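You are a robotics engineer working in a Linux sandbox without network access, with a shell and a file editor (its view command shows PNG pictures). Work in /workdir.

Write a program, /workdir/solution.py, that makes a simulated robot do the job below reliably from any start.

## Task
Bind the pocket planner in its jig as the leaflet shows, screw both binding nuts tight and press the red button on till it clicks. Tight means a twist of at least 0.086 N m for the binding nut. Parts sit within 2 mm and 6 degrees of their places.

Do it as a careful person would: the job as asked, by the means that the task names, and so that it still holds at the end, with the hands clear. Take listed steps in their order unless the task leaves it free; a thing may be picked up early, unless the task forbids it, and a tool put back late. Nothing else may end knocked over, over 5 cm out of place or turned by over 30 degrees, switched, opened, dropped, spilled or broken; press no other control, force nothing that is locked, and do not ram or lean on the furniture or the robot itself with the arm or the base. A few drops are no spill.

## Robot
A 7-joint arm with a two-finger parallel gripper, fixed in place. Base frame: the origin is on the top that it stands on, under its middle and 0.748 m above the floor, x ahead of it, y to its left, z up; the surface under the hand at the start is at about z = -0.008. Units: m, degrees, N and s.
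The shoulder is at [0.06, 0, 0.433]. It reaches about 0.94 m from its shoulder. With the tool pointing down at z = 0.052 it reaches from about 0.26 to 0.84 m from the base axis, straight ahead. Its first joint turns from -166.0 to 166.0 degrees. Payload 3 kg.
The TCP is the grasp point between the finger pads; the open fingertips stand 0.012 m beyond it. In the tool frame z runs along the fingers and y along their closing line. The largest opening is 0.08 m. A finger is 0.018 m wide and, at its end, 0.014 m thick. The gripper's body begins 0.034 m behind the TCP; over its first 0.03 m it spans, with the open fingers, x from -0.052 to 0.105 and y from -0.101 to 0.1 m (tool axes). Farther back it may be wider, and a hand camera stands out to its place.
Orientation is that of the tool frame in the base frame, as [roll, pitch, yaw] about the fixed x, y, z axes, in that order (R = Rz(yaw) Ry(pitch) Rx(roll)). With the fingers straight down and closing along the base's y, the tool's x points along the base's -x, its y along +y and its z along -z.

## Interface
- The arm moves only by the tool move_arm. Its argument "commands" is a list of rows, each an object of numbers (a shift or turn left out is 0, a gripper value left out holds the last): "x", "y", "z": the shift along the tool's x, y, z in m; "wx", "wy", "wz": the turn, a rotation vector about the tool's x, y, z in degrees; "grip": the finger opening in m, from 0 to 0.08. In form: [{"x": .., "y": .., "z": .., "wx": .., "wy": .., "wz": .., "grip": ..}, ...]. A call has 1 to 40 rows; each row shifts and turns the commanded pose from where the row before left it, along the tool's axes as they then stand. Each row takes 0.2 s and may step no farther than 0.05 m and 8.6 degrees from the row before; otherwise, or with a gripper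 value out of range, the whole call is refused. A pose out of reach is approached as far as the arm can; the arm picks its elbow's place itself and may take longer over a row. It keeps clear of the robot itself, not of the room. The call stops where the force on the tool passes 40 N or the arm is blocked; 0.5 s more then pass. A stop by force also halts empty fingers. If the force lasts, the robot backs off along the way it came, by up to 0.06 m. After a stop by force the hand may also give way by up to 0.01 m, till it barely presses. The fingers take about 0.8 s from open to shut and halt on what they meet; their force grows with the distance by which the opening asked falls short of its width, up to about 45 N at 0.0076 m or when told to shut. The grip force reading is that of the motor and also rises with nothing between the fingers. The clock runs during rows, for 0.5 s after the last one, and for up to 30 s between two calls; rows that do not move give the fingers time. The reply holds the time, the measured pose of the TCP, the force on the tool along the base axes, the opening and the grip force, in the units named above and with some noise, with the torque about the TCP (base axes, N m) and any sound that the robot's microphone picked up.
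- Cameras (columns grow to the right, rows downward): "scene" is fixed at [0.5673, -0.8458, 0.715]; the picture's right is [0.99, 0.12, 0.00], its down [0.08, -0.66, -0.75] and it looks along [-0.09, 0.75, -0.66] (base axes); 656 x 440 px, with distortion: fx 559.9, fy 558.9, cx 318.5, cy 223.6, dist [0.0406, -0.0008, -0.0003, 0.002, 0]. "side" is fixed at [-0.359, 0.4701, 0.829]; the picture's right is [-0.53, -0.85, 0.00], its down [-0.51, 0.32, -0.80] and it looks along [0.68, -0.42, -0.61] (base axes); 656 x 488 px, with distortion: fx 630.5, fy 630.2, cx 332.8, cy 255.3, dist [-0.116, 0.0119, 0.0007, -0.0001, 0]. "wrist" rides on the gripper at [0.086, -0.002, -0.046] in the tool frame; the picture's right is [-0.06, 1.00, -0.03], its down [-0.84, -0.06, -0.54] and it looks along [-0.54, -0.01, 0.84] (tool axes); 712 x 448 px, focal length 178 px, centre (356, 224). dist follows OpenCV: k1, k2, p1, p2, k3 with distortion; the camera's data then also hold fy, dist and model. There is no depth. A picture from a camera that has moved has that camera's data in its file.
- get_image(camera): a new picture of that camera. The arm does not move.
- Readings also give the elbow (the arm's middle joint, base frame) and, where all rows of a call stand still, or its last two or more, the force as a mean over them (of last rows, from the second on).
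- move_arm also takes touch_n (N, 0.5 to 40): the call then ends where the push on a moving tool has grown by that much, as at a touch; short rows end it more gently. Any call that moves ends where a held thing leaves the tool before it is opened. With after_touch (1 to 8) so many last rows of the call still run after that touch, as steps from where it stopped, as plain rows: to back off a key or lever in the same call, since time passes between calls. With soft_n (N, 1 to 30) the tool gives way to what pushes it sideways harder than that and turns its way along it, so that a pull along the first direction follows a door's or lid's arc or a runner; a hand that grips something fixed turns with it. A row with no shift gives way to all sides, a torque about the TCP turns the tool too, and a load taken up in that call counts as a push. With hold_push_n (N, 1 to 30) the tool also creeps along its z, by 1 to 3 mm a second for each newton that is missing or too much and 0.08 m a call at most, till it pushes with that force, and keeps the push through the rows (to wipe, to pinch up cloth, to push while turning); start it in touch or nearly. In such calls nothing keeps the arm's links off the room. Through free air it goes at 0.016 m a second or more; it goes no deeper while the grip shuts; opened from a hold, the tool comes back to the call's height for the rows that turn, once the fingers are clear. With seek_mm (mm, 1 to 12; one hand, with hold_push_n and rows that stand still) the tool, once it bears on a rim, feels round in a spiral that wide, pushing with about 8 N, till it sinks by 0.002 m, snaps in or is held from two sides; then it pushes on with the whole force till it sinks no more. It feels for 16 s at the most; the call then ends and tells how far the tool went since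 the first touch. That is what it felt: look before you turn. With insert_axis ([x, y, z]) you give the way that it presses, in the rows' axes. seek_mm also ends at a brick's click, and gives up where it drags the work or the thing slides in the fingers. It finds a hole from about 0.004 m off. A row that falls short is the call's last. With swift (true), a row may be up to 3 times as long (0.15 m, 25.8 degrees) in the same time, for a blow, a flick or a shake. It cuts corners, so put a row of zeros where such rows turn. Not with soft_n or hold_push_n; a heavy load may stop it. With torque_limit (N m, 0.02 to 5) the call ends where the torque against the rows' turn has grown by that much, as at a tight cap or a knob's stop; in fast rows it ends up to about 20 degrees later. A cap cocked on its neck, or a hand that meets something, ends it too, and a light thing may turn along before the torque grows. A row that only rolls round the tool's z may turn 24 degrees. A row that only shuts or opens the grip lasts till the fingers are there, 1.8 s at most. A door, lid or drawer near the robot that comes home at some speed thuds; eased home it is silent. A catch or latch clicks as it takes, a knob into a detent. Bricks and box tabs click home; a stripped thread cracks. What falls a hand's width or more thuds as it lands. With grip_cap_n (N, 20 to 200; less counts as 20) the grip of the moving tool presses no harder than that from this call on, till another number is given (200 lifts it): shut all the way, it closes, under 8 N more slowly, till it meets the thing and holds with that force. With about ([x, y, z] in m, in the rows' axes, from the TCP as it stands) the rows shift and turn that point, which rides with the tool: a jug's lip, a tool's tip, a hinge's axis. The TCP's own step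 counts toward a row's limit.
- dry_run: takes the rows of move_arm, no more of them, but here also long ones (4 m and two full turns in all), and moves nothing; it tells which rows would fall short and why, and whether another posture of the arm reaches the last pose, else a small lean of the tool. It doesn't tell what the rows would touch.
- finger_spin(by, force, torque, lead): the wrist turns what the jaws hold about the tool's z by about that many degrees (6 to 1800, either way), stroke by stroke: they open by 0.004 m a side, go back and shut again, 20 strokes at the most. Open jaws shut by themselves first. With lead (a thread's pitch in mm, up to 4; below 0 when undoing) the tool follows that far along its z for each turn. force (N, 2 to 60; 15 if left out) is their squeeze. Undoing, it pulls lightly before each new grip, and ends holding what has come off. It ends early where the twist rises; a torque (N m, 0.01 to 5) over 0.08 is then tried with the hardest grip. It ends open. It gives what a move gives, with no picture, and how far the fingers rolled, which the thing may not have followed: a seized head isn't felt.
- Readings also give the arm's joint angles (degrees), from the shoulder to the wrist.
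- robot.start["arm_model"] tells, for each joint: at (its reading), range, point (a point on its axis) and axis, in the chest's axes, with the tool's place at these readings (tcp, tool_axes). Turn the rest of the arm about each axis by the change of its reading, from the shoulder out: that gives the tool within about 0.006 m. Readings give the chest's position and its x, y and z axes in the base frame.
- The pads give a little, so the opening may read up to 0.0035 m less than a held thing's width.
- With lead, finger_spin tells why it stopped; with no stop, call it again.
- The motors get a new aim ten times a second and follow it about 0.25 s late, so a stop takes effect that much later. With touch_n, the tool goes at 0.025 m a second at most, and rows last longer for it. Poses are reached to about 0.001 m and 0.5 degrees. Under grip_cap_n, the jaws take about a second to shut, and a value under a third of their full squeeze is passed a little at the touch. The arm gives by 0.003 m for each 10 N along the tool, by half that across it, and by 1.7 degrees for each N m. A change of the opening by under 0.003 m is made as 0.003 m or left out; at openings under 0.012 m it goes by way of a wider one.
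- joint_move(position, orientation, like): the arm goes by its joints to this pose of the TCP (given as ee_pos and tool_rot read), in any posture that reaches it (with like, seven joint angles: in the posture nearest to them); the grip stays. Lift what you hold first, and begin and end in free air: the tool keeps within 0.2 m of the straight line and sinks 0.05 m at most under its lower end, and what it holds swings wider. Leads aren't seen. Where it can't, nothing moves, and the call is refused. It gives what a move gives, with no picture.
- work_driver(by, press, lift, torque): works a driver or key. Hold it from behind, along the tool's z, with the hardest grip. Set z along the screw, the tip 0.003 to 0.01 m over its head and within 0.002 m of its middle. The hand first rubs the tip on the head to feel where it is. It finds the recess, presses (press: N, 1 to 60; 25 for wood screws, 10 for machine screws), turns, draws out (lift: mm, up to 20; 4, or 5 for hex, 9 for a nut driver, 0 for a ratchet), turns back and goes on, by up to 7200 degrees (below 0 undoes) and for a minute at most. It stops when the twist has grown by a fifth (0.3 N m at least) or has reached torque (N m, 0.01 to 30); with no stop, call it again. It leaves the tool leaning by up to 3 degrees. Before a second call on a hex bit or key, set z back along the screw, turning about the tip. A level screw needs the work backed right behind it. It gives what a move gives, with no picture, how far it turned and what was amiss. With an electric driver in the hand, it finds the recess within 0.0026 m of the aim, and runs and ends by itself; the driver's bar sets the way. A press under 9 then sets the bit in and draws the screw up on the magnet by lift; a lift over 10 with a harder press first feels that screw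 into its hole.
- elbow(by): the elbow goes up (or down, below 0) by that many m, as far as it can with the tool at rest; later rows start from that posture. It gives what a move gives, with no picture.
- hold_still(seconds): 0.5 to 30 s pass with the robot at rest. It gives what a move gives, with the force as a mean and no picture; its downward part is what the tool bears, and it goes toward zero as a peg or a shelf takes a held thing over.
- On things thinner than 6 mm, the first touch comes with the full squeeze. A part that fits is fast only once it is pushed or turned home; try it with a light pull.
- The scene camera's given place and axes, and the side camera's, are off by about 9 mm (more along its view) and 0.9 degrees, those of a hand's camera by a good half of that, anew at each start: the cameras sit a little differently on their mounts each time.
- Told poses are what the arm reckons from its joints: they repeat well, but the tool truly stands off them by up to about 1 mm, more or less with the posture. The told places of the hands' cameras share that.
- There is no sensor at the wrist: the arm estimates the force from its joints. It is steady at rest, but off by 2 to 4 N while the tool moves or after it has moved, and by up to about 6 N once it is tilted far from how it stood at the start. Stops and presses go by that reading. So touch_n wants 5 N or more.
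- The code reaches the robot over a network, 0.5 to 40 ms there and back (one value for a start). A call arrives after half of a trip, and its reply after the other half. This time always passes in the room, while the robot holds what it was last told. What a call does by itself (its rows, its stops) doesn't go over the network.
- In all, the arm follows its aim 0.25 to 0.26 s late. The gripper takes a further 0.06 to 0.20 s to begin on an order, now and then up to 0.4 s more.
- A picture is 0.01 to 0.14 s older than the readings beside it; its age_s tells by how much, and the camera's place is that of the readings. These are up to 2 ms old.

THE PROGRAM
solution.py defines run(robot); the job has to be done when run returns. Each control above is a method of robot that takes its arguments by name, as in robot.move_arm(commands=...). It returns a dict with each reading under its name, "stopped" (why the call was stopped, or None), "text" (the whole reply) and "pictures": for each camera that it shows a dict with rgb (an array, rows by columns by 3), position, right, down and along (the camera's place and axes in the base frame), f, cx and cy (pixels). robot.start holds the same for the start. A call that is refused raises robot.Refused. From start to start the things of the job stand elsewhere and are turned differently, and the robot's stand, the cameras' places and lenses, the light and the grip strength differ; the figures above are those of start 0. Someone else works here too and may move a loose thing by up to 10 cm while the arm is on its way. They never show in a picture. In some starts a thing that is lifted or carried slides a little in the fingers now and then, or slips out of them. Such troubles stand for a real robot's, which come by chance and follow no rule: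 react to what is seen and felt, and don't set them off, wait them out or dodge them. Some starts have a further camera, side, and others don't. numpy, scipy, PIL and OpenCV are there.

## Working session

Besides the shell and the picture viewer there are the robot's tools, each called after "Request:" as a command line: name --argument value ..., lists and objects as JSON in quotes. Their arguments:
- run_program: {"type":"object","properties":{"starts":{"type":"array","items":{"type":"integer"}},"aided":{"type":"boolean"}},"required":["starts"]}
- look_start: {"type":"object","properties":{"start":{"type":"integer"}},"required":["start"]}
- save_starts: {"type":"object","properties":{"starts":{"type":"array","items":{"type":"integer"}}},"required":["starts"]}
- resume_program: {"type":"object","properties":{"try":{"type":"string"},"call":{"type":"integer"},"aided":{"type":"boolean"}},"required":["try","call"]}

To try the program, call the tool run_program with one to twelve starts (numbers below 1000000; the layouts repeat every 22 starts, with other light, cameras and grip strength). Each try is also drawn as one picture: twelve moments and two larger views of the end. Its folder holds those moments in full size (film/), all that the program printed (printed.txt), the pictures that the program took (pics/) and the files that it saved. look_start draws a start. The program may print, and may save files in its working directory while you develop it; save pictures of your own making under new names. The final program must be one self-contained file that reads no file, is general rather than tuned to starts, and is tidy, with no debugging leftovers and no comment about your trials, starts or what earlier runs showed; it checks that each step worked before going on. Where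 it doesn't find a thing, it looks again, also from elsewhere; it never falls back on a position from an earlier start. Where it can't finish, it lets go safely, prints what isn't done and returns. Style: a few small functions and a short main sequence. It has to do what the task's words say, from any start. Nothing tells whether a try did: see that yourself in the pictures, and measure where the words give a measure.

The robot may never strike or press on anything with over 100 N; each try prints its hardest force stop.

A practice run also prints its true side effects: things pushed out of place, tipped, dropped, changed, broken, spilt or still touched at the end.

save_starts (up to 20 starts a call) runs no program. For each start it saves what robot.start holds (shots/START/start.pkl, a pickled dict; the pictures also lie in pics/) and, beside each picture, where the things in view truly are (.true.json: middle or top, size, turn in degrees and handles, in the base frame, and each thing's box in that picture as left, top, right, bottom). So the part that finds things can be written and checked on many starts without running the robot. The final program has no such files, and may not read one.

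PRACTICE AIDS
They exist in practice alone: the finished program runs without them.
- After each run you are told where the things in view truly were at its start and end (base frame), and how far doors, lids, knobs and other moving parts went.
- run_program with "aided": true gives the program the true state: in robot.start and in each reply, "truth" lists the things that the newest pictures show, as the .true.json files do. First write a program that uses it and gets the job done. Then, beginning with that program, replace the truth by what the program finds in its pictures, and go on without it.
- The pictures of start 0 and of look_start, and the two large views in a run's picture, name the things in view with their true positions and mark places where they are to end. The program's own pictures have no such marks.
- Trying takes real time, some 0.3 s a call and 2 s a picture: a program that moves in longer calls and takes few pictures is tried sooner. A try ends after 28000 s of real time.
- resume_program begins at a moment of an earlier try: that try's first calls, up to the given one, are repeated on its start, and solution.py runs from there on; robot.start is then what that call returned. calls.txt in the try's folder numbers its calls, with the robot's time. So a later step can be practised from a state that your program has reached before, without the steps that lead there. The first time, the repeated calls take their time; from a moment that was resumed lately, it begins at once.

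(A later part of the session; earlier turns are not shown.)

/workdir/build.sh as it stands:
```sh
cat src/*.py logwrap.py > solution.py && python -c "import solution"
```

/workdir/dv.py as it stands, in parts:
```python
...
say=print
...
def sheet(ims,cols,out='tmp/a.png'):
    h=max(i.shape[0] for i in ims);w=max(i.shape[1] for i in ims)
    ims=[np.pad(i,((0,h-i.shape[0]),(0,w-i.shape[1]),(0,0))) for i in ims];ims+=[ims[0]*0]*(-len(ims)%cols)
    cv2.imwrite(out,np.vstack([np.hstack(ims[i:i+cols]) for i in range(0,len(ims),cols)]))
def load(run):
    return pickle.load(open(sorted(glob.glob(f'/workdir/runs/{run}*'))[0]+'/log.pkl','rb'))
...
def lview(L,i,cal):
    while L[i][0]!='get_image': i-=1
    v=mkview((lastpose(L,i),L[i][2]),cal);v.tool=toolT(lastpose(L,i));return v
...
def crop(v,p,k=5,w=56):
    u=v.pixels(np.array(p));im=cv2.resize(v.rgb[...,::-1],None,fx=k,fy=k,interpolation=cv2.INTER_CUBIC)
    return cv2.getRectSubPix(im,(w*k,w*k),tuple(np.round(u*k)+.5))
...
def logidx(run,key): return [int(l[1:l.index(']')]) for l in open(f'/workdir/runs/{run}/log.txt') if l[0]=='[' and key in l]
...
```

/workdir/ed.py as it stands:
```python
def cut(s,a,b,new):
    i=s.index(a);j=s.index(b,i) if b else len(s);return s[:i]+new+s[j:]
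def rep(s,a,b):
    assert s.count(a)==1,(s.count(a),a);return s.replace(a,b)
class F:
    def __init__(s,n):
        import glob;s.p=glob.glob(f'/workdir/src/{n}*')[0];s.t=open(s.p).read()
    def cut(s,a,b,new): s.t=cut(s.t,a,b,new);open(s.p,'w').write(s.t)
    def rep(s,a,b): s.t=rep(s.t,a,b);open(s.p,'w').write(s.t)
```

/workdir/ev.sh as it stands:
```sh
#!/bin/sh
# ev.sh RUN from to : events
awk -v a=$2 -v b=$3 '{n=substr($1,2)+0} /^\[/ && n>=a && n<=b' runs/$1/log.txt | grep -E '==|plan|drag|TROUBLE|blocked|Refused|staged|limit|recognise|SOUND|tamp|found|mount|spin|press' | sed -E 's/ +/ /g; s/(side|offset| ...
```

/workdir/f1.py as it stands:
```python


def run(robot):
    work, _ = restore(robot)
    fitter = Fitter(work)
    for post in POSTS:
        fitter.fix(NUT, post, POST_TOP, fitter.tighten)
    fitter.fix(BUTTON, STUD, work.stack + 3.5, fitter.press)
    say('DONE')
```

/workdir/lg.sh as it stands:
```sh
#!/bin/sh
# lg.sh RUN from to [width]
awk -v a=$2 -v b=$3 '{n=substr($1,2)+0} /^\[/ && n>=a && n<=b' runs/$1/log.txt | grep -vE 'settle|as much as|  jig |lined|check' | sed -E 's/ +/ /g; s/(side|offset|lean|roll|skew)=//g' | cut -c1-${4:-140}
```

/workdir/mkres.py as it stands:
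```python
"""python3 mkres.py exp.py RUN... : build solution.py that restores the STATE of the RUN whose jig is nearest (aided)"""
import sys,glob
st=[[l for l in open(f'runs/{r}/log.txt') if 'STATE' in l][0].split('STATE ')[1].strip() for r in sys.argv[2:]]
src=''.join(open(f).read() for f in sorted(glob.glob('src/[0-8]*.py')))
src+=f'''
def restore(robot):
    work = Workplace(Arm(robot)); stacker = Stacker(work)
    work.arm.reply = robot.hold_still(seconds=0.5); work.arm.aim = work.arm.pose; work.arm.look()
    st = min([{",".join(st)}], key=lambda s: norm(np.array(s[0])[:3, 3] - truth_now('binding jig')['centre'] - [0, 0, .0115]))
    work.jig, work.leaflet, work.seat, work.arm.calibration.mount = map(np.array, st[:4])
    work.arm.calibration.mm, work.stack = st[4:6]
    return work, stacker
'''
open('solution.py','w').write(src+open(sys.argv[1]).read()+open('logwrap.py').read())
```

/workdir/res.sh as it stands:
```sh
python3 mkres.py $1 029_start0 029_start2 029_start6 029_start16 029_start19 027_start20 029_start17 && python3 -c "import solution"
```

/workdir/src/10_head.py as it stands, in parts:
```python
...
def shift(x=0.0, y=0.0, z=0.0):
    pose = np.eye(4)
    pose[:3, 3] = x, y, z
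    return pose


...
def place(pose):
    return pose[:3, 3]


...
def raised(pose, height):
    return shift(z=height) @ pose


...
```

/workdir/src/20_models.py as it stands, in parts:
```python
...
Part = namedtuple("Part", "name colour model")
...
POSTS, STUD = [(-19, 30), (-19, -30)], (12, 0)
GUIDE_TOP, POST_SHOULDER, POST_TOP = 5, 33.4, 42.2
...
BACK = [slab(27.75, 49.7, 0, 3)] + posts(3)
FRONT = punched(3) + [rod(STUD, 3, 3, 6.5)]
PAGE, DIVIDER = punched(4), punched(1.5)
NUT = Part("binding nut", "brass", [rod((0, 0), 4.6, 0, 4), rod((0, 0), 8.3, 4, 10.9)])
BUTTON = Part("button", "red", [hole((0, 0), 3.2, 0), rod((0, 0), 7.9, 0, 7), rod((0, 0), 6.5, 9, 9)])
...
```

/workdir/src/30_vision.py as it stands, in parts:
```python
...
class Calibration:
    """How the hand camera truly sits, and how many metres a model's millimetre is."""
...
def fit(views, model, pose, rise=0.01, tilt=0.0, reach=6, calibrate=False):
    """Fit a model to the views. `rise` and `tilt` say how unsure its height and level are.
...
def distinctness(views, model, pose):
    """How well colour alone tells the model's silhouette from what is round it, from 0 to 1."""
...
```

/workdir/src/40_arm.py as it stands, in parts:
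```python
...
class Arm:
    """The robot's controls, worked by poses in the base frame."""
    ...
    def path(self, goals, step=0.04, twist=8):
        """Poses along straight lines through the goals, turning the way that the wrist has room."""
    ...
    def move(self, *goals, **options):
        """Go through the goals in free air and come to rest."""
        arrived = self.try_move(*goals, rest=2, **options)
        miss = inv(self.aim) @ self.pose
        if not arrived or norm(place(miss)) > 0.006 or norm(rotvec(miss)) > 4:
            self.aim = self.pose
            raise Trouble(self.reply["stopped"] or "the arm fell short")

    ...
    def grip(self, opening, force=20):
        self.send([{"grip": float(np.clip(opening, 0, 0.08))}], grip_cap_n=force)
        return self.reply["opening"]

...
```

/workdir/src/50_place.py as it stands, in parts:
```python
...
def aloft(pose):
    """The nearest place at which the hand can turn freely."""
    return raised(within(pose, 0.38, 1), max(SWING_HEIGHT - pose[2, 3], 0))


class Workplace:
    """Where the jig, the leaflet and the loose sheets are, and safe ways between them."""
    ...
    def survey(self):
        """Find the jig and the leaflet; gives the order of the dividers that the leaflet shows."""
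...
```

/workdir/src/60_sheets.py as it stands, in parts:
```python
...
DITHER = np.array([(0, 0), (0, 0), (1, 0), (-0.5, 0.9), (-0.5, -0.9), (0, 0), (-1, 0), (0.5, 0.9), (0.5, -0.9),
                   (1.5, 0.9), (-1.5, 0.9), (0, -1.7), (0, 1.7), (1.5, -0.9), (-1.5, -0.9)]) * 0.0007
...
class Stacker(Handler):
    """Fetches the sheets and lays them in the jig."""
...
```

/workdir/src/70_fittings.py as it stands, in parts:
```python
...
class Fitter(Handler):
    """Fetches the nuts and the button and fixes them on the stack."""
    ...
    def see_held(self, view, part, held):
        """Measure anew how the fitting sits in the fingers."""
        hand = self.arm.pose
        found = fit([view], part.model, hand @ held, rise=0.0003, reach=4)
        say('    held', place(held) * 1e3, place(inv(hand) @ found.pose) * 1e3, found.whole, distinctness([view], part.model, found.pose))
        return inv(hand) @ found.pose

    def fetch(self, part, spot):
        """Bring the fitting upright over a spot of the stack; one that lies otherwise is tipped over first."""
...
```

```bash
cd /workdir && grep -v settle runs/030_start0/log.txt | sed -E 's/ +/ /g' | cut -c1-170
```

```text
[6] jig [ 0.05 -0.21 0. -0.03] 0.9786 0
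[6] sits [3.01 2.38 3.78] 0.4138 0.5502
[6] == binding nut
[13] fitting brass [ 403.16 -189.43 -1.16] 0 0.9434 0.8706 0.8706 0
[13] fitting red [ 435.18 -199.32 -0.57] 0 0.8841 0.8933 0.8933 0
[13] fitting brass [ 480.03 -206.43 -1.04] 0 0.8136 0.8532 0.8532 0
[13] fitting brass [ 379.58 -161.32 -11.72] 0 0.4375 0.6218 0.7298 156
[19] fitting red [ 435.18 -199.32 -1.04] 0 0.8824 0.8976 0.8976 0
[19] fitting brass [ 479.13 -206.12 -0.25] 0 0.8814 0.8523 0.8523 0
[19] fitting brass [ 402.83 -189.08 0.4 ] 0 0.9375 0.6153 0.6153 0
[19] found [ 402.83 -189.08 0.4 ] 0 8.011
[21] plan -15 0 -90 0
[28] STOP move_arm stopped in row 33: the force on the tool changed by as much as was asked; the commanded pose now lies on the row's line, as far along as the tool got [
[28] floor True -0.3967
[34] held [ 0.26 -0. 13.7 ] [ 0.05 0.75 13.67] 0.7143 0.8255
[34] jig [-0.65 0.05 0. 0.05] 0.962 0
[36] STOP move_arm stopped in row 5: the force on the tool changed by as much as was asked; the commanded pose now lies on the row's line, as far along as the tool got [-
[36] mount 0.1898 [-0.1, -0.9, 3.3] [-0.3 -0.16 3.1 -0. 0.1 0.16]
[38] STOP move_arm stopped in row 4: the force on the tool changed by as much as was asked; the commanded pose now lies on the row's line, as far along as the tool got [0
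[38] mount 4.1 [0.6, -0.4, 1.9] [0.85 0.36 6.9 0. 0. 0.06]
[43] jig [ 0.47 0.02 0. -0.04] 0.9894 0
[43] sits [-0.03 -0.47 4.3 ] 0.7931 0.899
[46] STOP move_arm stopped in row 22: the force on the tool changed by as much as was asked; the commanded pose now lies on the row's line, as far along as the tool got [
[47] proud 4.986
[54] spin 1090 0.026 [29.3, 41.3, -22.0, 127.7, 47.3, 19.8, 114.4] .0, 0.0], [0.0, 0.0, 1.0]] fingers rolled: 1090.0 strokes: 7
[55] spin 900 0.026 [31.0, 42.2, -23.4, 127.2, 50.4, 20.6, 112.7] 1.0, 0.0], [0.0, 0.0, 1.0]] fingers rolled: 900.0 strokes: 6
[56] STOP finger_spin the twist at the wrist rose to the torque asked for [-0.8, -0.6, 0.1]
[56] spin 85 0.026 [16.2, 38.8, -10.9, 129.5, 30.8, 14.5, 52.6] stopped: the twist at the wrist rose to the torque asked for
[57] STOP finger_spin the twist at the wrist rose to the torque asked for [1.0, -0.1, 1.3]
[57] spin 2 0.026 [17.9, 39.1, -12.2, 129.3, 34.2, 14.8, 59.9] stopped: the twist at the wrist rose to the torque asked for
[61] STOP move_arm stopped in row 25: the force on the tool changed by as much as was asked; the commanded pose now lies on the row's line, as far along as the tool got [
[62] proud 0.3558
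[65] jig [ 0.12 -0.08 0. 0.01] 0.9947 0
[65] sits [ 0.32 -1.19 2.69] 0.2917 0.245
[65] == binding nut
[72] fitting red [ 435.01 -199.75 0.67] 0 0.8889 0.9048 0.9048 0
[72] fitting brass [ 479.54 -206.6 -0.64] 0 1 0.798 0.798 0
[72] found [ 479.54 -206.6 -0.64] 0 6.979
[74] plan 0 0 -90 8.538e-07
[82] STOP move_arm stopped in row 33: the force on the tool changed by as much as was asked; the commanded pose now lies on the row's line, as far along as the tool got [
[82] floor True 0.7355
[88] held [ 0.13 -0.02 14. ] [-0.92 0.23 14.05] 0.55 0.7078
[88] jig [-0.59 0.06 0. -0.09] 0.9718 0.75
[92] STOP move_arm stopped in row 11: the force on the tool changed by as much as was asked; the commanded pose now lies on the row's line, as far along as the tool got [
[92] mount 4.9 [0.6, -2.0, 0.7] [-0.2 0.4 7.68 0.1 -0.1 0.16]
[97] jig [0.72 0.27 0. 0.05] 0.9733 0
[97] sits [-0.77 -0.81 2.26] 1 0.922
[100] STOP move_arm stopped in row 22: the force on the tool changed by as much as was asked; the commanded pose now lies on the row's line, as far along as the tool got 
[101] proud 4.883
[105] spin 1090 0.027 [24.0, 37.7, -19.2, 135.1, 52.3, 14.6, 105.0] .0, 0.0], [0.0, 0.0, 1.0]] fingers rolled: 1090.0 strokes: 7
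[106] STOP finger_spin the twist at the wrist rose to the torque asked for [-0.7, 0.2, 1.2]
[106] spin 1020 0.026 [5.4, 35.0, -5.4, 138.7, 20.5, 6.5, 21.7] stopped: the twist at the wrist rose to the torque asked for
[107] STOP finger_spin the twist at the wrist rose to the torque asked for [2.1, -1.5, 1.5]
[107] spin 2 0.026 [6.5, 35.2, -5.9, 138.4, 23.5, 6.7, 26.6] stopped: the twist at the wrist rose to the torque asked for
[111] STOP move_arm stopped in row 25: the force on the tool changed by as much as was asked; the commanded pose now lies on the row's line, as far along as the tool got 
[112] proud 0.15
[115] jig [ 0.06 -0.26 0. 0.11] 0.9894 0
[115] sits [-1.52 0.69 2.52] 0.2353 0.3702
[115] == button
[122] fitting red [ 435.63 -199.51 -0.56] 0 0.8154 0.8951 0.8951 0
[122] fitting brass [ 509.12 -308.96 -8.58] 0 0.4318 0.6031 0.6782 -104.8
[122] found [ 435.63 -199.51 -0.56] 0 7.057
[124] plan 0 0 -90 0
[130] STOP move_arm stopped in row 33: the force on the tool changed by as much as was asked; the commanded pose now lies on the row's line, as far along as the tool got 
[130] floor True 0.5576
[136] held [ 0.09 0.01 13.5 ] [-0.91 -0.62 13.49] 0.7083 0.6364
[136] jig [-0.29 0.14 0. 0.53] 0.9101 0.45
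[139] STOP move_arm stopped in row 7: the force on the tool changed by as much as was asked; the commanded pose now lies on the row's line, as far along as the tool got [
[139] mount 2.01 [1.0, -0.3, 2.4] [0.08 0.13 4.87 0.1 0.2 0.15]
[144] jig [ 0.09 -0.27 0. -0.59] 0.984 0
[144] sits [-0.59 -0.46 5.04] 0.8065 0.9408
[147] STOP move_arm stopped in row 11: the force on the tool changed by as much as was asked; the commanded pose now lies on the row's line, as far along as the tool got 
[148] press [0.1, -3.7, 4.3] 56.59
[149] press [-0.4, -2.4, 6.9] 56.48
[150] press [-1.7, -2.3, 9.4] 56.38
[151] press [-0.5, -3.5, 11.5] 56.38
[152] press [-3.2, -2.0, 14.4] 56.28
[153] press [-2.2, -3.1, 16.1] 56.18
[154] press [-3.2, -1.9, 18.7] 56.07
[155] SOUND snap
[155] press [-6.6, -3.0, 19.8] 55.15
[156] DONE
```

```bash
cd /workdir
python3 - <<'E'
from dv import *
L=load('030_start0')
sheet([lview(L,i,Calibration()).rgb[...,::-1] for i in (33,87,135,143)],2)
E
```

```text
(no output)
```

View /workdir/tmp/a.png

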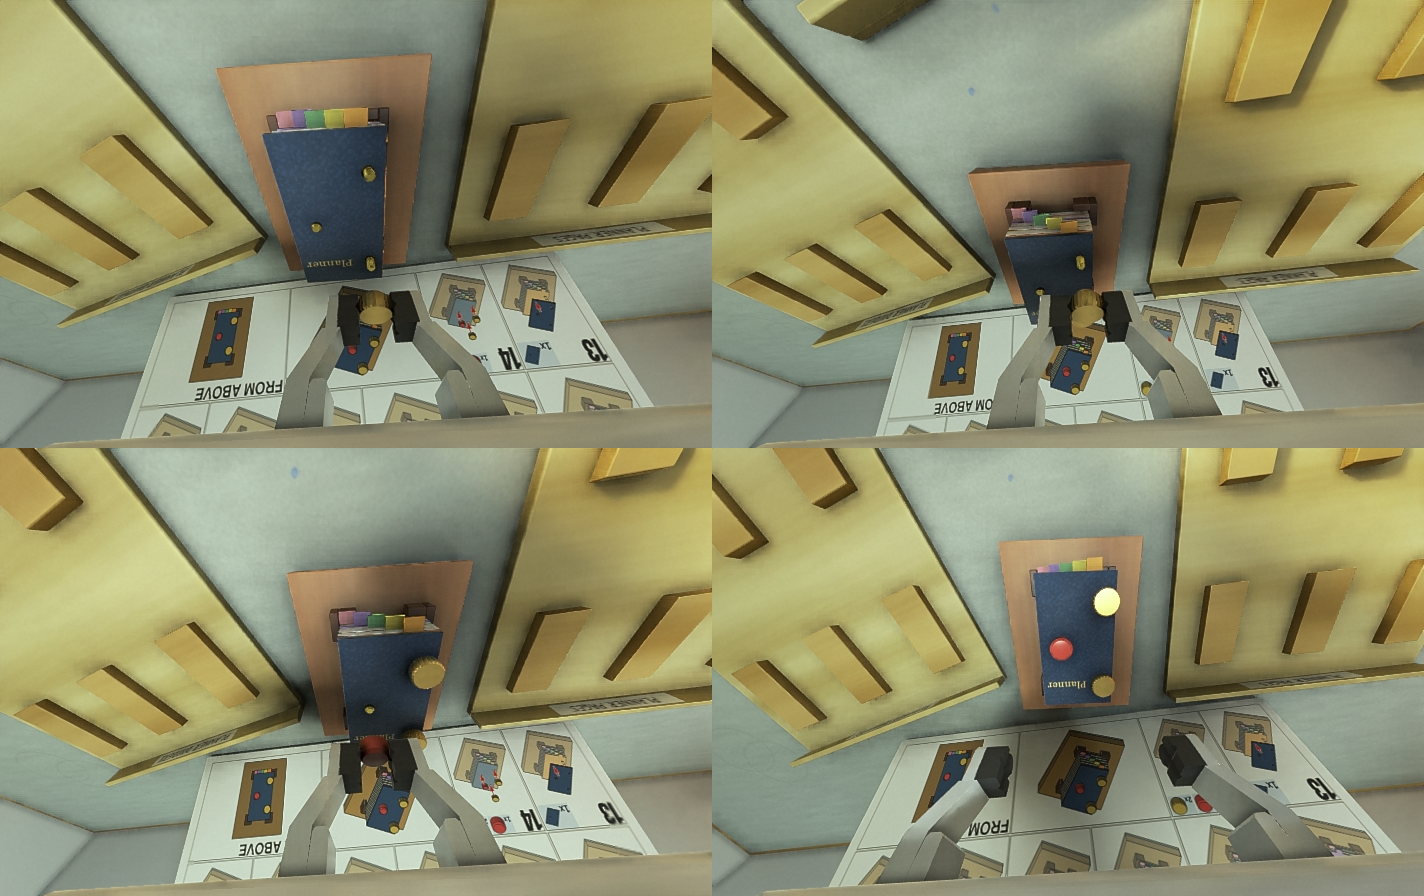

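```bash
cd /workdir && cat > src/90_main.py <<'E'
# ---------------------------------------------------------------- the job

def steps(work, order):
    """The names and actions of the job's steps, for this order of the dividers."""
    stacker, fitter = Stacker(work), Fitter(work)
    sheets = [Part("back cover", "cover", BACK)]
    for colour in order:
        sheets += [Part("page block", "page", PAGE), Part(f"{colour} divider", colour, DIVIDER)]
    for sheet in sheets + [Part("front cover", "cover", FRONT)]:
        yield sheet.name, partial(stacker.add, sheet)
    for post in POSTS:
        yield NUT.name, partial(fitter.fix, NUT, post, POST_TOP, fitter.tighten)
    yield BUTTON.name, partial(fitter.fix, BUTTON, STUD, STUD_TOP, fitter.press)


def run(robot):
    arm = Arm(robot)
    work, to_do = Workplace(arm), [("the whole job", None)]
    try:
        to_do = list(steps(work, work.survey()))
        while to_do:
            to_do[0][1]()
            to_do.pop(0)
            say('STATE' if len(to_do) == 3 else 'st', repr([a.tolist() for a in (work.jig, work.leaflet, work.seat, work.arm.calibration.mount)] + [float(work.mm), work.stack]))
        print("The planner is bound.")
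    except (Trouble, robot.Refused) as trouble:
        print(f"Stopped, because {trouble}. Not done:", ", ".join(name for name, _ in to_do))
    with suppress(Trouble, robot.Refused):
        arm.grip(max(arm.reply["opening"], 0.03))
        arm.move(raised(arm.aim, 0.04), aloft(raised(arm.aim, 0.04)))
E
python3 - <<'E'
from ed import F
F('10').rep('from itertools','from functools import partial\nfrom itertools')
F('20').rep('GUIDE_TOP, POST_SHOULDER, POST_TOP = 5, 33.4, 42.2','GUIDE_TOP, POST_SHOULDER, POST_TOP, STUD_TOP = 5, 33.4, 42.2, 37')
f=F('70')
f.cut('    def see_held(','    def fetch(','''    def see_held(self, view, part, held):
        """Measure whether the fitting has slid in the fingers; gives how it sits now."""
        found = fit([view], part.model, self.arm.pose @ held, rise=0.0003)
        slide = (inv(self.arm.pose) @ found.pose - held)[0, 3]
        say('    held', place(held) * 1e3, place(inv(self.arm.pose) @ found.pose) * 1e3, found.whole, distinctness([view], part.model, found.pose))
        return shift(slide) @ held if found.whole > 0.5 and abs(slide) > 0.0015 else held

''')
f.rep('for dither in 2 * DITHER[1:]:','for dither in 3 * DITHER[1:5]:')
E
cat slips.py; python3 slips.py
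```

```text
from dv import *
for d in sorted(sum([glob.glob(f'runs/{a}*') for a in sys.argv[1:]],[])):
    L=pickle.load(open(d+'/log.pkl','rb'))
    for i,(n,k,o) in enumerate(L):
        if 'left the tool' in (o.get('stopped') or ''):
            p=lastpose(L,i-1);a=L[i+1][2]
            print(d[5:],i,'rows',len(k['commands']),'grip' in k['commands'][0],o['stopped'][11:18],'op %.1f %.1f %.1f'%(p['opening']*1e3,o['opening']*1e3,a.get('opening',0)*1e3),'F',p['gripper_force'],o['gripper_force'],a.get('gripper_force'),'moved',np.round((np.array(o['ee_pos'])-p['ee_pos'])*1e3),o.get('heard'),a.get('heard'))
```

```bash
cd /workdir && cat > drops.py <<'E'
"""python3 drops.py RUN... : picture of each dropped sheet as first recognised"""
from dv import *
ims=[]
for d in sorted(sum([glob.glob(f'runs/{a}*') for a in sys.argv[1:]],[])):
    r=d[5:]
    if not os.path.exists(d+'/log.pkl') or not logidx(r,'TROUBLE it slip'): continue
    L=pickle.load(open(d+'/log.pkl','rb'));lines=[l for l in open(d+'/log.txt') if '] ==' in l]
    for i in logidx(r,'TROUBLE it slip'):
        name=[l for l in lines if int(l[1:l.index(']')])<i][-1].split('== ')[1].strip()
        J=[j for j in range(i,min(len(L),i+14)) if L[j][0]=='get_image'][:2]
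        if not J: continue
        e=np.array(L[i-1][2]['ee_pos']);T=[t for j in J for t in L[j][2].get('truth') or [] if t['name']==name]
        t=min(T,key=lambda t:norm((t['centre']-e)[:2])) if T else dict(centre=[*e[:2],0.01],tilt=-1)
        v=lview(L,J[-1],Calibration());im=crop(v,t['centre'],1,200)
        cv2.putText(im,f"{r[:3]}_{r[9:]} {i} t{t['tilt']} h{int(1e3*(e[2]-t['centre'][2]))}",(2,12),0,.42,(255,255,255));ims.append(im)
sheet(ims,7);print(len(ims))
E
python3 drops.py 01 02
```

```text
11
```

View /workdir/tmp/a.png

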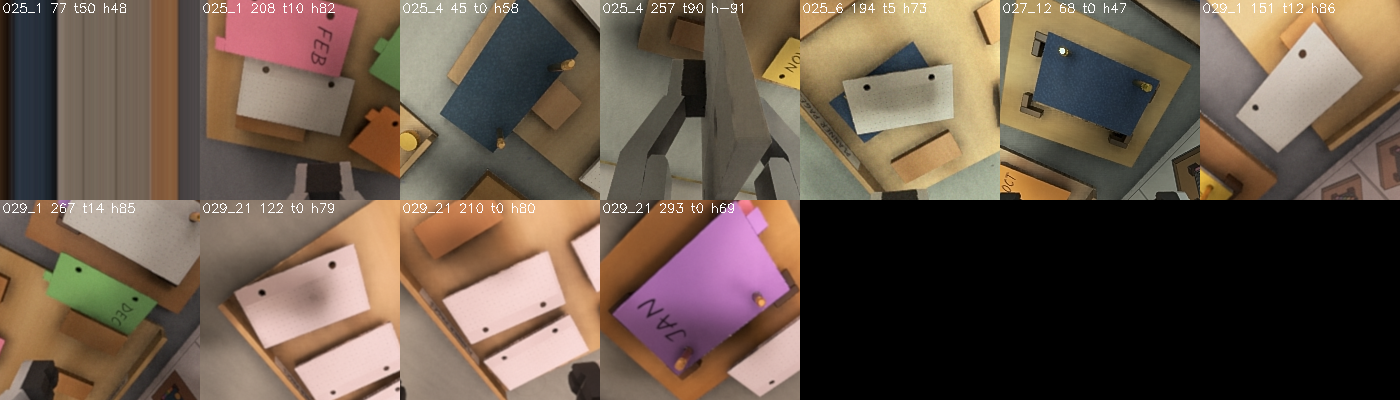

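```bash
cd /workdir && sh build.sh && cat > lint.py <<'E'
"""names that are used but never defined, and definitions never used"""
import ast,builtins,sys,re
src=open(sys.argv[1] if len(sys.argv)>1 else 'solution.py').read();t=ast.parse(src)
import symtable
top=symtable.symtable(src,'s','exec');G={s.get_name() for s in top.get_symbols() if s.is_assigned() or s.is_imported() or s.is_namespace()}|set(dir(builtins))
def walk(tb):
    for s in tb.get_symbols():
        if s.is_global() and s.get_name() not in G: print('UNDEFINED',s.get_name(),'in',tb.get_name())
    for c in tb.get_children(): walk(c)
walk(top)
defs={n.name for n in ast.walk(t) if isinstance(n,ast.FunctionDef)}|{n.attr for n in ast.walk(t) if isinstance(n,ast.Attribute) and isinstance(n.ctx,ast.Store)}
for n in ast.walk(t):
    if isinstance(n,ast.Attribute) and ast.unparse(n.value) in('self','work','arm','self.work','self.arm') and n.attr not in defs: print('NO ATTR',ast.unparse(n),n.lineno)
for d in sorted(defs|(G-set(dir(builtins)))):
    if len(re.findall(r'\b'+d+r'\b',src))==1 and not d.startswith('_'): print('unused',d)
E
python3 lint.py
```

```text
unused truth_now
```

Request:
run_program --starts '[3,7,8,10,13,15,18,19]' --aided true

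```text
start 3: the program ran to its end; ended at 1211 s after 566 calls; force stops 0; side effects: none; picture: runs/031_start3/film.png
truly, at the start (base frame, m): binding jig middle [0.387, 0.348, 0.016], turned 3.0 degrees; back cover middle [0.25, 0.186, 0.031], turned 161.0 degrees; page block middle [0.064, 0.397, 0.018], turned -14.0 degrees; pink divider middle [0.531, 0.233, 0.017], turned -175.0 degrees; page block middle [0.152, 0.393, 0.018], turned 163.0 degrees; purple divider middle [0.599, 0.381, 0.017], turned 28.0 degrees; page block middle [0.706, 0.251, 0.018], turned 11.0 degrees; green divider middle [0.512, 0.377, 0.017], turned 9.0 degrees; page block middle [0.057, 0.258, 0.018], turned -171.0 degrees; yellow divider middle [0.697, 0.392, 0.017], turned -140.0 degrees; page block middle [0.155, 0.251, 0.018], turned 172.0 degrees; orange divider middle [0.622, 0.243, 0.017], turned -161.0 degrees; front cover middle [0.241, 0.401, 0.019], turned 155.0 degrees; binding nut middle [0.357, 0.185, 0.014], turned -23.0 degrees; binding nut middle [0.406, 0.201, 0.014], turned 7.0 degrees; cover button middle [0.438, 0.184, 0.013], turned -97.0 degrees
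truly, at the end (base frame, m): binding jig middle [0.387, 0.348, 0.016], turned 3.0 degrees; back cover middle [0.387, 0.348, 0.048], turned 4.0 degrees; page block middle [0.387, 0.348, 0.038], turned 4.0 degrees; pink divider middle [0.387, 0.344, 0.035], turned 4.0 degrees; page block middle [0.387, 0.348, 0.032], turned 4.0 degrees; purple divider middle [0.387, 0.344, 0.041], turned 4.0 degrees; page block middle [0.387, 0.348, 0.043], turned 4.0 degrees; green divider middle [0.387, 0.344, 0.046], turned 4.0 degrees; page block middle [0.387, 0.348, 0.054], turned 4.0 degrees; yellow divider middle [0.388, 0.344, 0.052], turned 4.0 degrees; page block middle [0.387, 0.348, 0.049], turned 4.0 degrees; orange divider middle [0.387, 0.344, 0.057], turned 4.0 degrees; front cover middle [0.387, 0.348, 0.061], turned 4.0 degrees; binding nut middle [0.37, 0.317, 0.066], turned -167.0 degrees; binding nut middle [0.366, 0.376, 0.066], turned -131.0 degrees; cover button middle [0.399, 0.349, 0.065], turned -98.0 degrees
The planner is bound.

start 7: the program ran to its end; ended at 1158 s after 538 calls; force stops 0; side effects: none; picture: runs/031_start7/film.png
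truly, at the start (base frame, m): binding jig middle [0.533, -0.07, 0.011], turned -56.0 degrees; back cover middle [0.317, -0.105, 0.026], turned 166.0 degrees; page block middle [0.673, -0.405, 0.012], turned -55.0 degrees; pink divider middle [0.649, -0.198, 0.011], turned 123.0 degrees; page block middle [0.369, 0.102, 0.012], turned -54.0 degrees; purple divider middle [0.61, -0.35, 0.011], turned -39.0 degrees; page block middle [0.44, 0.049, 0.012], turned 140.0 degrees; green divider middle [0.552, -0.291, 0.011], turned -39.0 degrees; page block middle [0.225, 0.055, 0.012], turned 140.0 degrees; yellow divider middle [0.706, -0.247, 0.011], turned 130.0 degrees; page block middle [0.289, 0.006, 0.012], turned 134.0 degrees; orange divider middle [0.767, -0.309, 0.011], turned 157.0 degrees; front cover middle [0.306, 0.155, 0.014], turned -47.0 degrees; binding nut middle [0.389, -0.138, 0.009], turned -22.0 degrees; binding nut middle [0.449, -0.186, 0.009], turned -131.0 degrees; cover button middle [0.403, -0.175, 0.008], turned 134.0 degrees
truly, at the end (base frame, m): binding jig middle [0.533, -0.07, 0.011], turned -56.0 degrees; back cover middle [0.533, -0.07, 0.043], turned -56.0 degrees; page block middle [0.533, -0.069, 0.038], turned -56.0 degrees; pink divider middle [0.53, -0.072, 0.03], turned -56.0 degrees; page block middle [0.534, -0.07, 0.033], turned -56.0 degrees; purple divider middle [0.53, -0.071, 0.035], turned -56.0 degrees; page block middle [0.533, -0.07, 0.027], turned -56.0 degrees; green divider middle [0.53, -0.071, 0.041], turned -56.0 degrees; page block middle [0.533, -0.069, 0.049], turned -56.0 degrees; yellow divider middle [0.53, -0.071, 0.046], turned -56.0 degrees; page block middle [0.533, -0.069, 0.044], turned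 -56.0 degrees; orange divider middle [0.53, -0.071, 0.052], turned -56.0 degrees; front cover middle [0.533, -0.07, 0.055], turned -56.0 degrees; binding nut middle [0.547, -0.038, 0.061], turned 91.0 degrees; binding nut middle [0.499, -0.071, 0.061], turned -30.0 degrees; cover button middle [0.539, -0.079, 0.06], turned 120.0 degrees
back cover: it slipped out of the fingers
The planner is bound.

start 8: the program ran to its end; ended at 3900 s after 2167 calls; force stops 4, the hardest at 43 N; side effects: none; picture: runs/031_start8/film.png
truly, at the start (base frame, m): binding jig middle [0.358, -0.243, 0.015], turned -97.0 degrees; back cover middle [0.243, -0.081, 0.035], turned -136.0 degrees; page block middle [0.386, 0.081, 0.016], turned 102.0 degrees; pink divider middle [0.204, -0.468, 0.015], turned -88.0 degrees; page block middle [0.376, -0.001, 0.016], turned 100.0 degrees; purple divider middle [0.347, -0.459, 0.015], turned -97.0 degrees; page block middle [0.369, -0.091, 0.016], turned 82.0 degrees; green divider middle [0.343, -0.549, 0.015], turned 107.0 degrees; page block middle [0.218, -0.549, 0.016], turned 79.0 degrees; yellow divider middle [0.205, -0.379, 0.015], turned -88.0 degrees; page block middle [0.244, 0.018, 0.016], turned -88.0 degrees; orange divider middle [0.338, -0.38, 0.015], turned -80.0 degrees; front cover middle [0.255, 0.092, 0.017], turned -82.0 degrees; binding nut middle [0.152, -0.205, 0.012], turned 84.0 degrees; binding nut middle [0.154, -0.282, 0.012], turned 90.0 degrees; cover button middle [0.177, -0.253, 0.011], turned 112.0 degrees
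truly, at the end (base frame, m): binding jig middle [0.36, -0.242, 0.015], turned -96.0 degrees; back cover middle [0.361, -0.243, 0.047], turned -96.0 degrees; page block middle [0.361, -0.243, 0.042], turned -96.0 degrees; pink divider middle [0.357, -0.242, 0.034], turned -96.0 degrees; page block middle [0.361, -0.243, 0.036], turned -96.0 degrees; purple divider middle [0.357, -0.242, 0.039], turned -96.0 degrees; page block middle [0.361, -0.243, 0.031], turned -96.0 degrees; green divider middle [0.357, -0.242, 0.045], turned -96.0 degrees; page block middle [0.361, -0.243, 0.047], turned -96.0 degrees; yellow divider middle [0.357, -0.242, 0.05], turned -96.0 degrees; page block middle [0.361, -0.243, 0.053], turned -96.0 degrees; orange divider middle [0.356, -0.242, 0.056], turned -97.0 degrees; front cover middle [0.361, -0.242, 0.059], turned -97.0 degrees; binding nut middle [0.333, -0.221, 0.065], turned 92.0 degrees; binding nut middle [0.392, -0.227, 0.065], turned -99.0 degrees; cover button middle [0.33, -0.249, 0.064], turned 87.0 degrees
pink divider: it slipped out of the fingers
pink divider: the pink divider can't be taken
pink divider: the pink divider can't be taken
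pink divider: the pink divider can't be taken
button: it slipped out of the fingers
button: the arm fell short
button: the arm fell short
button: the button can't be taken
button: the button can't be taken
button: the button does not go on
Stopped, because the button is not in its place. Not done: button

start 10: the program ran to its end; ended at 1196 s after 575 calls; force stops 0; side effects: none; picture: runs/031_start10/film.png
truly, at the start (base frame, m): binding jig middle [0.471, 0.315, 0.012], turned -2.0 degrees; back cover middle [0.346, 0.139, 0.023], turned -173.0 degrees; page block middle [0.153, 0.385, 0.012], turned -15.0 degrees; pink divider middle [0.806, 0.314, 0.011], turned 174.0 degrees; page block middle [0.795, 0.177, 0.012], turned 152.0 degrees; purple divider middle [0.616, 0.188, 0.011], turned -26.0 degrees; page block middle [0.325, 0.363, 0.012], turned 20.0 degrees; green divider middle [0.631, 0.325, 0.011], turned 27.0 degrees; page block middle [0.131, 0.25, 0.012], turned -178.0 degrees; yellow divider middle [0.722, 0.321, 0.011], turned -179.0 degrees; page block middle [0.221, 0.236, 0.012], turned 171.0 degrees; orange divider middle [0.703, 0.183, 0.011], turned -23.0 degrees; front cover middle [0.236, 0.371, 0.014], turned 178.0 degrees; binding nut middle [0.431, 0.138, 0.009], turned 25.0 degrees; binding nut middle [0.526, 0.13, 0.009], turned 153.0 degrees; cover button middle [0.495, 0.135, 0.008], turned 135.0 degrees
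truly, at the end (base frame, m): binding jig middle [0.471, 0.315, 0.012], turned -2.0 degrees; back cover middle [0.47, 0.316, 0.045], turned -1.0 degrees; page block middle [0.47, 0.316, 0.034], turned -1.0 degrees; pink divider middle [0.47, 0.311, 0.032], turned -1.0 degrees; page block middle [0.47, 0.316, 0.04], turned -1.0 degrees; purple divider middle [0.47, 0.312, 0.037], turned -1.0 degrees; page block middle [0.47, 0.316, 0.029], turned -1.0 degrees; green divider middle [0.47, 0.311, 0.043], turned -1.0 degrees; page block middle [0.47, 0.316, 0.052], turned -1.0 degrees; yellow divider middle [0.47, 0.311, 0.049], turned -1.0 degrees; page block middle [0.47, 0.316, 0.046], turned -1.0 degrees; orange divider middle [0.47, 0.311, 0.055], turned -1.0 degrees; front cover middle [0.47, 0.316, 0.059], turned -1.0 degrees; binding nut middle [0.45, 0.285, 0.064], turned 107.0 degrees; binding nut middle [0.451, 0.347, 0.064], turned -159.0 degrees; cover button middle [0.483, 0.315, 0.063], turned 133.0 degrees
page block: it slipped out of the fingers
The planner is bound.

start 13: the program ran to its end; ended at 1624 s after 827 calls; force stops 1, the hardest at 40 N; side effects: none; picture: runs/031_start13/film.png
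truly, at the start (base frame, m): binding jig middle [0.523, 0.24, 0.006], turned -4.0 degrees; back cover middle [0.363, 0.123, 0.026], turned -178.0 degrees; page block middle [0.823, 0.101, 0.008], turned -166.0 degrees; pink divider middle [0.744, 0.235, 0.007], turned 165.0 degrees; page block middle [0.261, 0.304, 0.008], turned -4.0 degrees; purple divider middle [0.651, 0.1, 0.007], turned -2.0 degrees; page block middle [0.35, 0.298, 0.008], turned 173.0 degrees; green divider middle [0.652, 0.228, 0.007], turned -172.0 degrees; page block middle [0.172, 0.173, 0.008], turned -10.0 degrees; yellow divider middle [0.827, 0.233, 0.007], turned -2.0 degrees; page block middle [0.26, 0.171, 0.008], turned 178.0 degrees; orange divider middle [0.734, 0.094, 0.007], turned -169.0 degrees; front cover middle [0.175, 0.307, 0.009], turned -178.0 degrees; binding nut middle [0.445, 0.083, 0.004], turned 105.0 degrees; binding nut middle [0.512, 0.084, 0.004], turned 175.0 degrees; cover button middle [0.555, 0.098, 0.003], turned 119.0 degrees
truly, at the end (base frame, m): binding jig middle [0.462, 0.263, 0.006], turned -7.0 degrees; back cover middle [0.462, 0.264, 0.037], turned -7.0 degrees; page block middle [0.462, 0.264, 0.033], turned -7.0 degrees; pink divider middle [0.462, 0.261, 0.025], turned -7.0 degrees; page block middle [0.462, 0.264, 0.027], turned -7.0 degrees; purple divider middle [0.461, 0.26, 0.03], turned -7.0 degrees; page block middle [0.462, 0.264, 0.022], turned -7.0 degrees; green divider middle [0.461, 0.259, 0.035], turned -7.0 degrees; page block middle [0.462, 0.264, 0.043], turned -7.0 degrees; yellow divider middle [0.461, 0.259, 0.041], turned -7.0 degrees; page block middle [0.462, 0.263, 0.038], turned -7.0 degrees; orange divider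 middle [0.461, 0.26, 0.046], turned -7.0 degrees; front cover middle [0.462, 0.264, 0.05], turned -7.0 degrees; binding nut middle [0.448, 0.294, 0.055], turned 100.0 degrees; binding nut middle [0.441, 0.238, 0.055], turned 161.0 degrees; cover button middle [0.474, 0.262, 0.054], turned -61.0 degrees
back cover: stopped in row 4: the force on the tool passed its limit at 40 N (the readings are from after the stop); the commanded pose is now the measured one
The planner is bound.

start 15: the program ran to its end; ended at 2297 s after 1385 calls; force stops 0; side effects: none; picture: runs/031_start15/film.png
truly, at the start (base frame, m): binding jig middle [0.535, -0.038, 0.017], turned -42.0 degrees; back cover middle [0.349, -0.036, 0.038], turned 126.0 degrees; page block middle [0.34, 0.224, 0.018], turned 121.0 degrees; pink divider middle [0.628, -0.329, 0.017], turned 151.0 degrees; page block middle [0.408, 0.155, 0.018], turned 150.0 degrees; purple divider middle [0.552, -0.272, 0.017], turned 120.0 degrees; page block middle [0.699, -0.378, 0.018], turned 136.0 degrees; green divider middle [0.794, -0.269, 0.017], turned -7.0 degrees; page block middle [0.236, 0.123, 0.018], turned 126.0 degrees; yellow divider middle [0.712, -0.208, 0.017], turned -23.0 degrees; page block middle [0.475, 0.079, 0.018], turned 147.0 degrees; orange divider middle [0.648, -0.154, 0.017], turned -36.0 degrees; front cover middle [0.296, 0.049, 0.02], turned 134.0 degrees; binding nut middle [0.372, -0.132, 0.013], turned -25.0 degrees; binding nut middle [0.418, -0.204, 0.013], turned 103.0 degrees; cover button middle [0.395, -0.161, 0.012], turned -90.0 degrees
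truly, at the end (base frame, m): binding jig middle [0.535, -0.038, 0.017], turned -42.0 degrees; back cover middle [0.535, -0.038, 0.051], turned -41.0 degrees; page block middle [0.535, -0.039, 0.045], turned -42.0 degrees; pink divider middle [0.532, -0.041, 0.037], turned -42.0 degrees; page block middle [0.536, -0.038, 0.04], turned -41.0 degrees; purple divider middle [0.532, -0.041, 0.043], turned -42.0 degrees; page block middle [0.536, -0.038, 0.051], turned -42.0 degrees; green divider middle [0.532, -0.041, 0.048], turned -42.0 degrees; page block middle [0.535, -0.038, 0.057], turned -42.0 degrees; yellow divider middle [0.533, -0.041, 0.054], turned -42.0 degrees; page block middle [0.535, -0.038, 0.034], turned -41.0 degrees; orange divider middle [0.532, -0.041, 0.06], turned -42.0 degrees; front cover middle [0.535, -0.038, 0.064], turned -42.0 degrees; binding nut middle [0.372, -0.131, 0.013], turned -25.0 degrees; binding nut middle [0.541, -0.001, 0.07], turned 19.0 degrees; cover button middle [0.395, -0.16, 0.012], turned -90.0 degrees
page block: it slipped out of the fingers
pink divider: it slipped out of the fingers
binding nut: the binding nut can't be taken
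binding nut: the binding nut can't be taken
binding nut: there is no room for the fingers
binding nut: the binding nut can't be taken
binding nut: there is no room for the fingers
binding nut: the binding nut can't be taken
binding nut: there is no room for the fingers
Stopped, because the binding nut is not in its place. Not done: binding nut, button

start 18: the program ran to its end; ended at 1070 s after 546 calls; force stops 0; side effects: none; picture: runs/031_start18/film.png
truly, at the start (base frame, m): binding jig middle [0.479, 0.238, 0.017], turned -9.0 degrees; back cover middle [0.334, 0.081, 0.03], turned 10.0 degrees; page block middle [0.192, 0.318, 0.017], turned -1.0 degrees; pink divider middle [0.729, 0.213, 0.016], turned -169.0 degrees; page block middle [0.276, 0.309, 0.017], turned -1.0 degrees; purple divider middle [0.682, 0.053, 0.016], turned 32.0 degrees; page block middle [0.363, 0.307, 0.017], turned 178.0 degrees; green divider middle [0.77, 0.081, 0.016], turned 21.0 degrees; page block middle [0.176, 0.189, 0.017], turned -9.0 degrees; yellow divider middle [0.649, 0.18, 0.016], turned 0.0 degrees; page block middle [0.845, 0.104, 0.017], turned 21.0 degrees; orange divider middle [0.809, 0.226, 0.016], turned 18.0 degrees; front cover middle [0.263, 0.178, 0.018], turned -9.0 degrees; binding nut middle [0.444, 0.06, 0.013], turned -154.0 degrees; binding nut middle [0.492, 0.077, 0.013], turned -28.0 degrees; cover button middle [0.56, 0.05, 0.012], turned 117.0 degrees
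truly, at the end (base frame, m): binding jig middle [0.479, 0.238, 0.017], turned -9.0 degrees; back cover middle [0.479, 0.238, 0.051], turned -8.0 degrees; page block middle [0.479, 0.238, 0.045], turned -8.0 degrees; pink divider middle [0.478, 0.234, 0.037], turned -8.0 degrees; page block middle [0.479, 0.238, 0.04], turned -8.0 degrees; purple divider middle [0.478, 0.234, 0.042], turned -8.0 degrees; page block middle [0.479, 0.238, 0.034], turned -8.0 degrees; green divider middle [0.478, 0.234, 0.048], turned -8.0 degrees; page block middle [0.479, 0.238, 0.057], turned -9.0 degrees; yellow divider middle [0.478, 0.234, 0.054], turned -8.0 degrees; page block middle [0.479, 0.238, 0.051], turned -8.0 degrees; orange divider middle [0.478, 0.234, 0.06], turned -8.0 degrees; front cover middle [0.479, 0.238, 0.064], turned -8.0 degrees; binding nut middle [0.455, 0.21, 0.069], turned -14.0 degrees; binding nut middle [0.464, 0.272, 0.069], turned -63.0 degrees; cover button middle [0.491, 0.236, 0.069], turned -65.0 degrees
The planner is bound.

start 19: the program ran to its end; ended at 1216 s after 611 calls; force stops 0; side effects: none; picture: runs/031_start19/film.png
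truly, at the start (base frame, m): binding jig middle [0.387, 0.378, 0.014], turned -7.0 degrees; back cover middle [0.238, 0.275, 0.034], turned 178.0 degrees; page block middle [0.725, 0.261, 0.015], turned 32.0 degrees; pink divider middle [0.545, 0.251, 0.014], turned 10.0 degrees; page block middle [0.153, 0.407, 0.015], turned 5.0 degrees; purple divider middle [0.639, 0.397, 0.014], turned 149.0 degrees; page block middle [0.245, 0.409, 0.015], turned -168.0 degrees; green divider middle [0.548, 0.399, 0.014], turned 169.0 degrees; page block middle [0.071, 0.262, 0.015], turned -8.0 degrees; yellow divider middle [0.63, 0.256, 0.014], turned 15.0 degrees; page block middle [0.16, 0.266, 0.015], turned 174.0 degrees; orange divider middle [0.721, 0.395, 0.014], turned 156.0 degrees; front cover middle [0.066, 0.4, 0.017], turned -7.0 degrees; binding nut middle [0.367, 0.237, 0.011], turned -16.0 degrees; binding nut middle [0.455, 0.2, 0.006], turned -3.0 degrees; cover button middle [0.401, 0.248, 0.01], turned -2.0 degrees
truly, at the end (base frame, m): binding jig middle [0.388, 0.378, 0.014], turned -7.0 degrees; back cover middle [0.388, 0.378, 0.046], turned -6.0 degrees; page block middle [0.388, 0.379, 0.041], turned -6.0 degrees; pink divider middle [0.388, 0.375, 0.033], turned -6.0 degrees; page block middle [0.388, 0.378, 0.035], turned -6.0 degrees; purple divider middle [0.388, 0.375, 0.038], turned -6.0 degrees; page block middle [0.388, 0.378, 0.03], turned -6.0 degrees; green divider middle [0.388, 0.375, 0.044], turned -6.0 degrees; page block middle [0.388, 0.379, 0.052], turned -6.0 degrees; yellow divider middle [0.388, 0.375, 0.049], turned -6.0 degrees; page block middle [0.388, 0.378, 0.046], turned -6.0 degrees; orange divider middle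 [0.388, 0.374, 0.055], turned -6.0 degrees; front cover middle [0.388, 0.379, 0.058], turned -6.0 degrees; binding nut middle [0.373, 0.41, 0.064], turned -58.0 degrees; binding nut middle [0.366, 0.351, 0.064], turned 114.0 degrees; cover button middle [0.4, 0.377, 0.063], turned -7.0 degrees
The planner is bound.
```

```bash
cd /workdir && sed -i 's/|found|mount|spin|press//; s/tamp/tamp|found|floor|sits|passed/' ev.sh && sed -i "s/lined|check'/lined|check|\\\\] st |STATE'/" lg.sh && grep -n '== binding' runs/031_start15/log.txt | head -3; n=$(grep '== binding' runs/031_start15/log.txt | sed -n 2p | tr -dc 0-9); ./lg.sh 031_start15 $n $((n+50)); echo; ./lg.sh 031_start13 28 75 | cut -c1-120
```

```text
260:[418] == binding nut
367:[602] == binding nut
410:[666] == binding nut
[602] sits [2. 1.44 4.24] 0.4516 0.4982
[602] == binding nut
[609] fitting brass [ 418.75 -204.13 6.48] 0 0.9355 0.9149 0.9149 0
[609] fitting brass [ 372.45 -132.66 6.23] 0 0.9583 0.9033 0.9033 0
[609] fitting red [ 395.26 -161. 7.03] 0 0.8052 0.8826 0.8826 0
[609] found [ 372.45 -132.66 6.23] 0 6.433
[611] plan 90 0 -90 0
[616] floor True 20.27
[624] fitting brass [ 418.19 -203.61 7.64] 0 0.9375 0.917 0.917 0
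[624] fitting red [ 394.98 -160.84 7.67] 0 0.9394 0.9046 0.9046 0
[624] fitting brass [ 371.99 -132.23 7.54] 0 0.8148 0.9036 0.9036 0
[624] fitting red [534.92 -78.7 11.69] 0 0.4023 0.6021 0.6389 43.6
[624] found [ 418.19 -203.61 7.64] 0 7.84
[626] plan 0 0 -90 0
[633] floor True 0.2625
[639] held [-0.75 0.01 13.7 ] [-1.13 -0.1 13.75] 0.5 0.8417
[643] mount 3.714 [1.1, 0.5, 0.8] [-0.66 0.42 6.98 0.2 -0. -0.11]
[648] sits [-0.03 0.66 3.81] 0.8065 0.8879
[652] proud 5.245

[45] cal 0.9507 [461.73 261.69 17.1 ] [ 4.03 -5.94 -6.14] [ 0.08 0.26 -0.03] [1. 0.99 0.89 0.99 0.98 0.78 0.05 0.19 0.1 
[55] leaflet 216 (np.float64(-4.869782572323416), np.float64(30.05478870435232), array([ 0.01, -0.11, 0.03]))
[55] read 0.15 0.46 [0 1 2 3 4]
[55] stock 13 [('cover', 87, 45, 0.11), ('cover', 95, 79, 0.17), ('page', 99, 100, 0.07), ('page', 100, 100, 0.09), ('pa
[55] == back cover
[60] recognise 0 [(170, 0, 15), (165, 0, 15)]
[62] plan Grasp(-90, -12, 0, -12) r 0.3209 tilt [16.91 -1.44] z 18.62
[67] hover [-0.79 0.33 -0.84 -0.1 -0.32 0.02] 0.9903 0.75
[72] held [-0.3 0.04 1.58 -0.1 -2.77 -0.43] 0.89 0.918
[75] held [-0.34 -0.01 0.28 0.09 0.08 0.03] 0.88 0.8689
```

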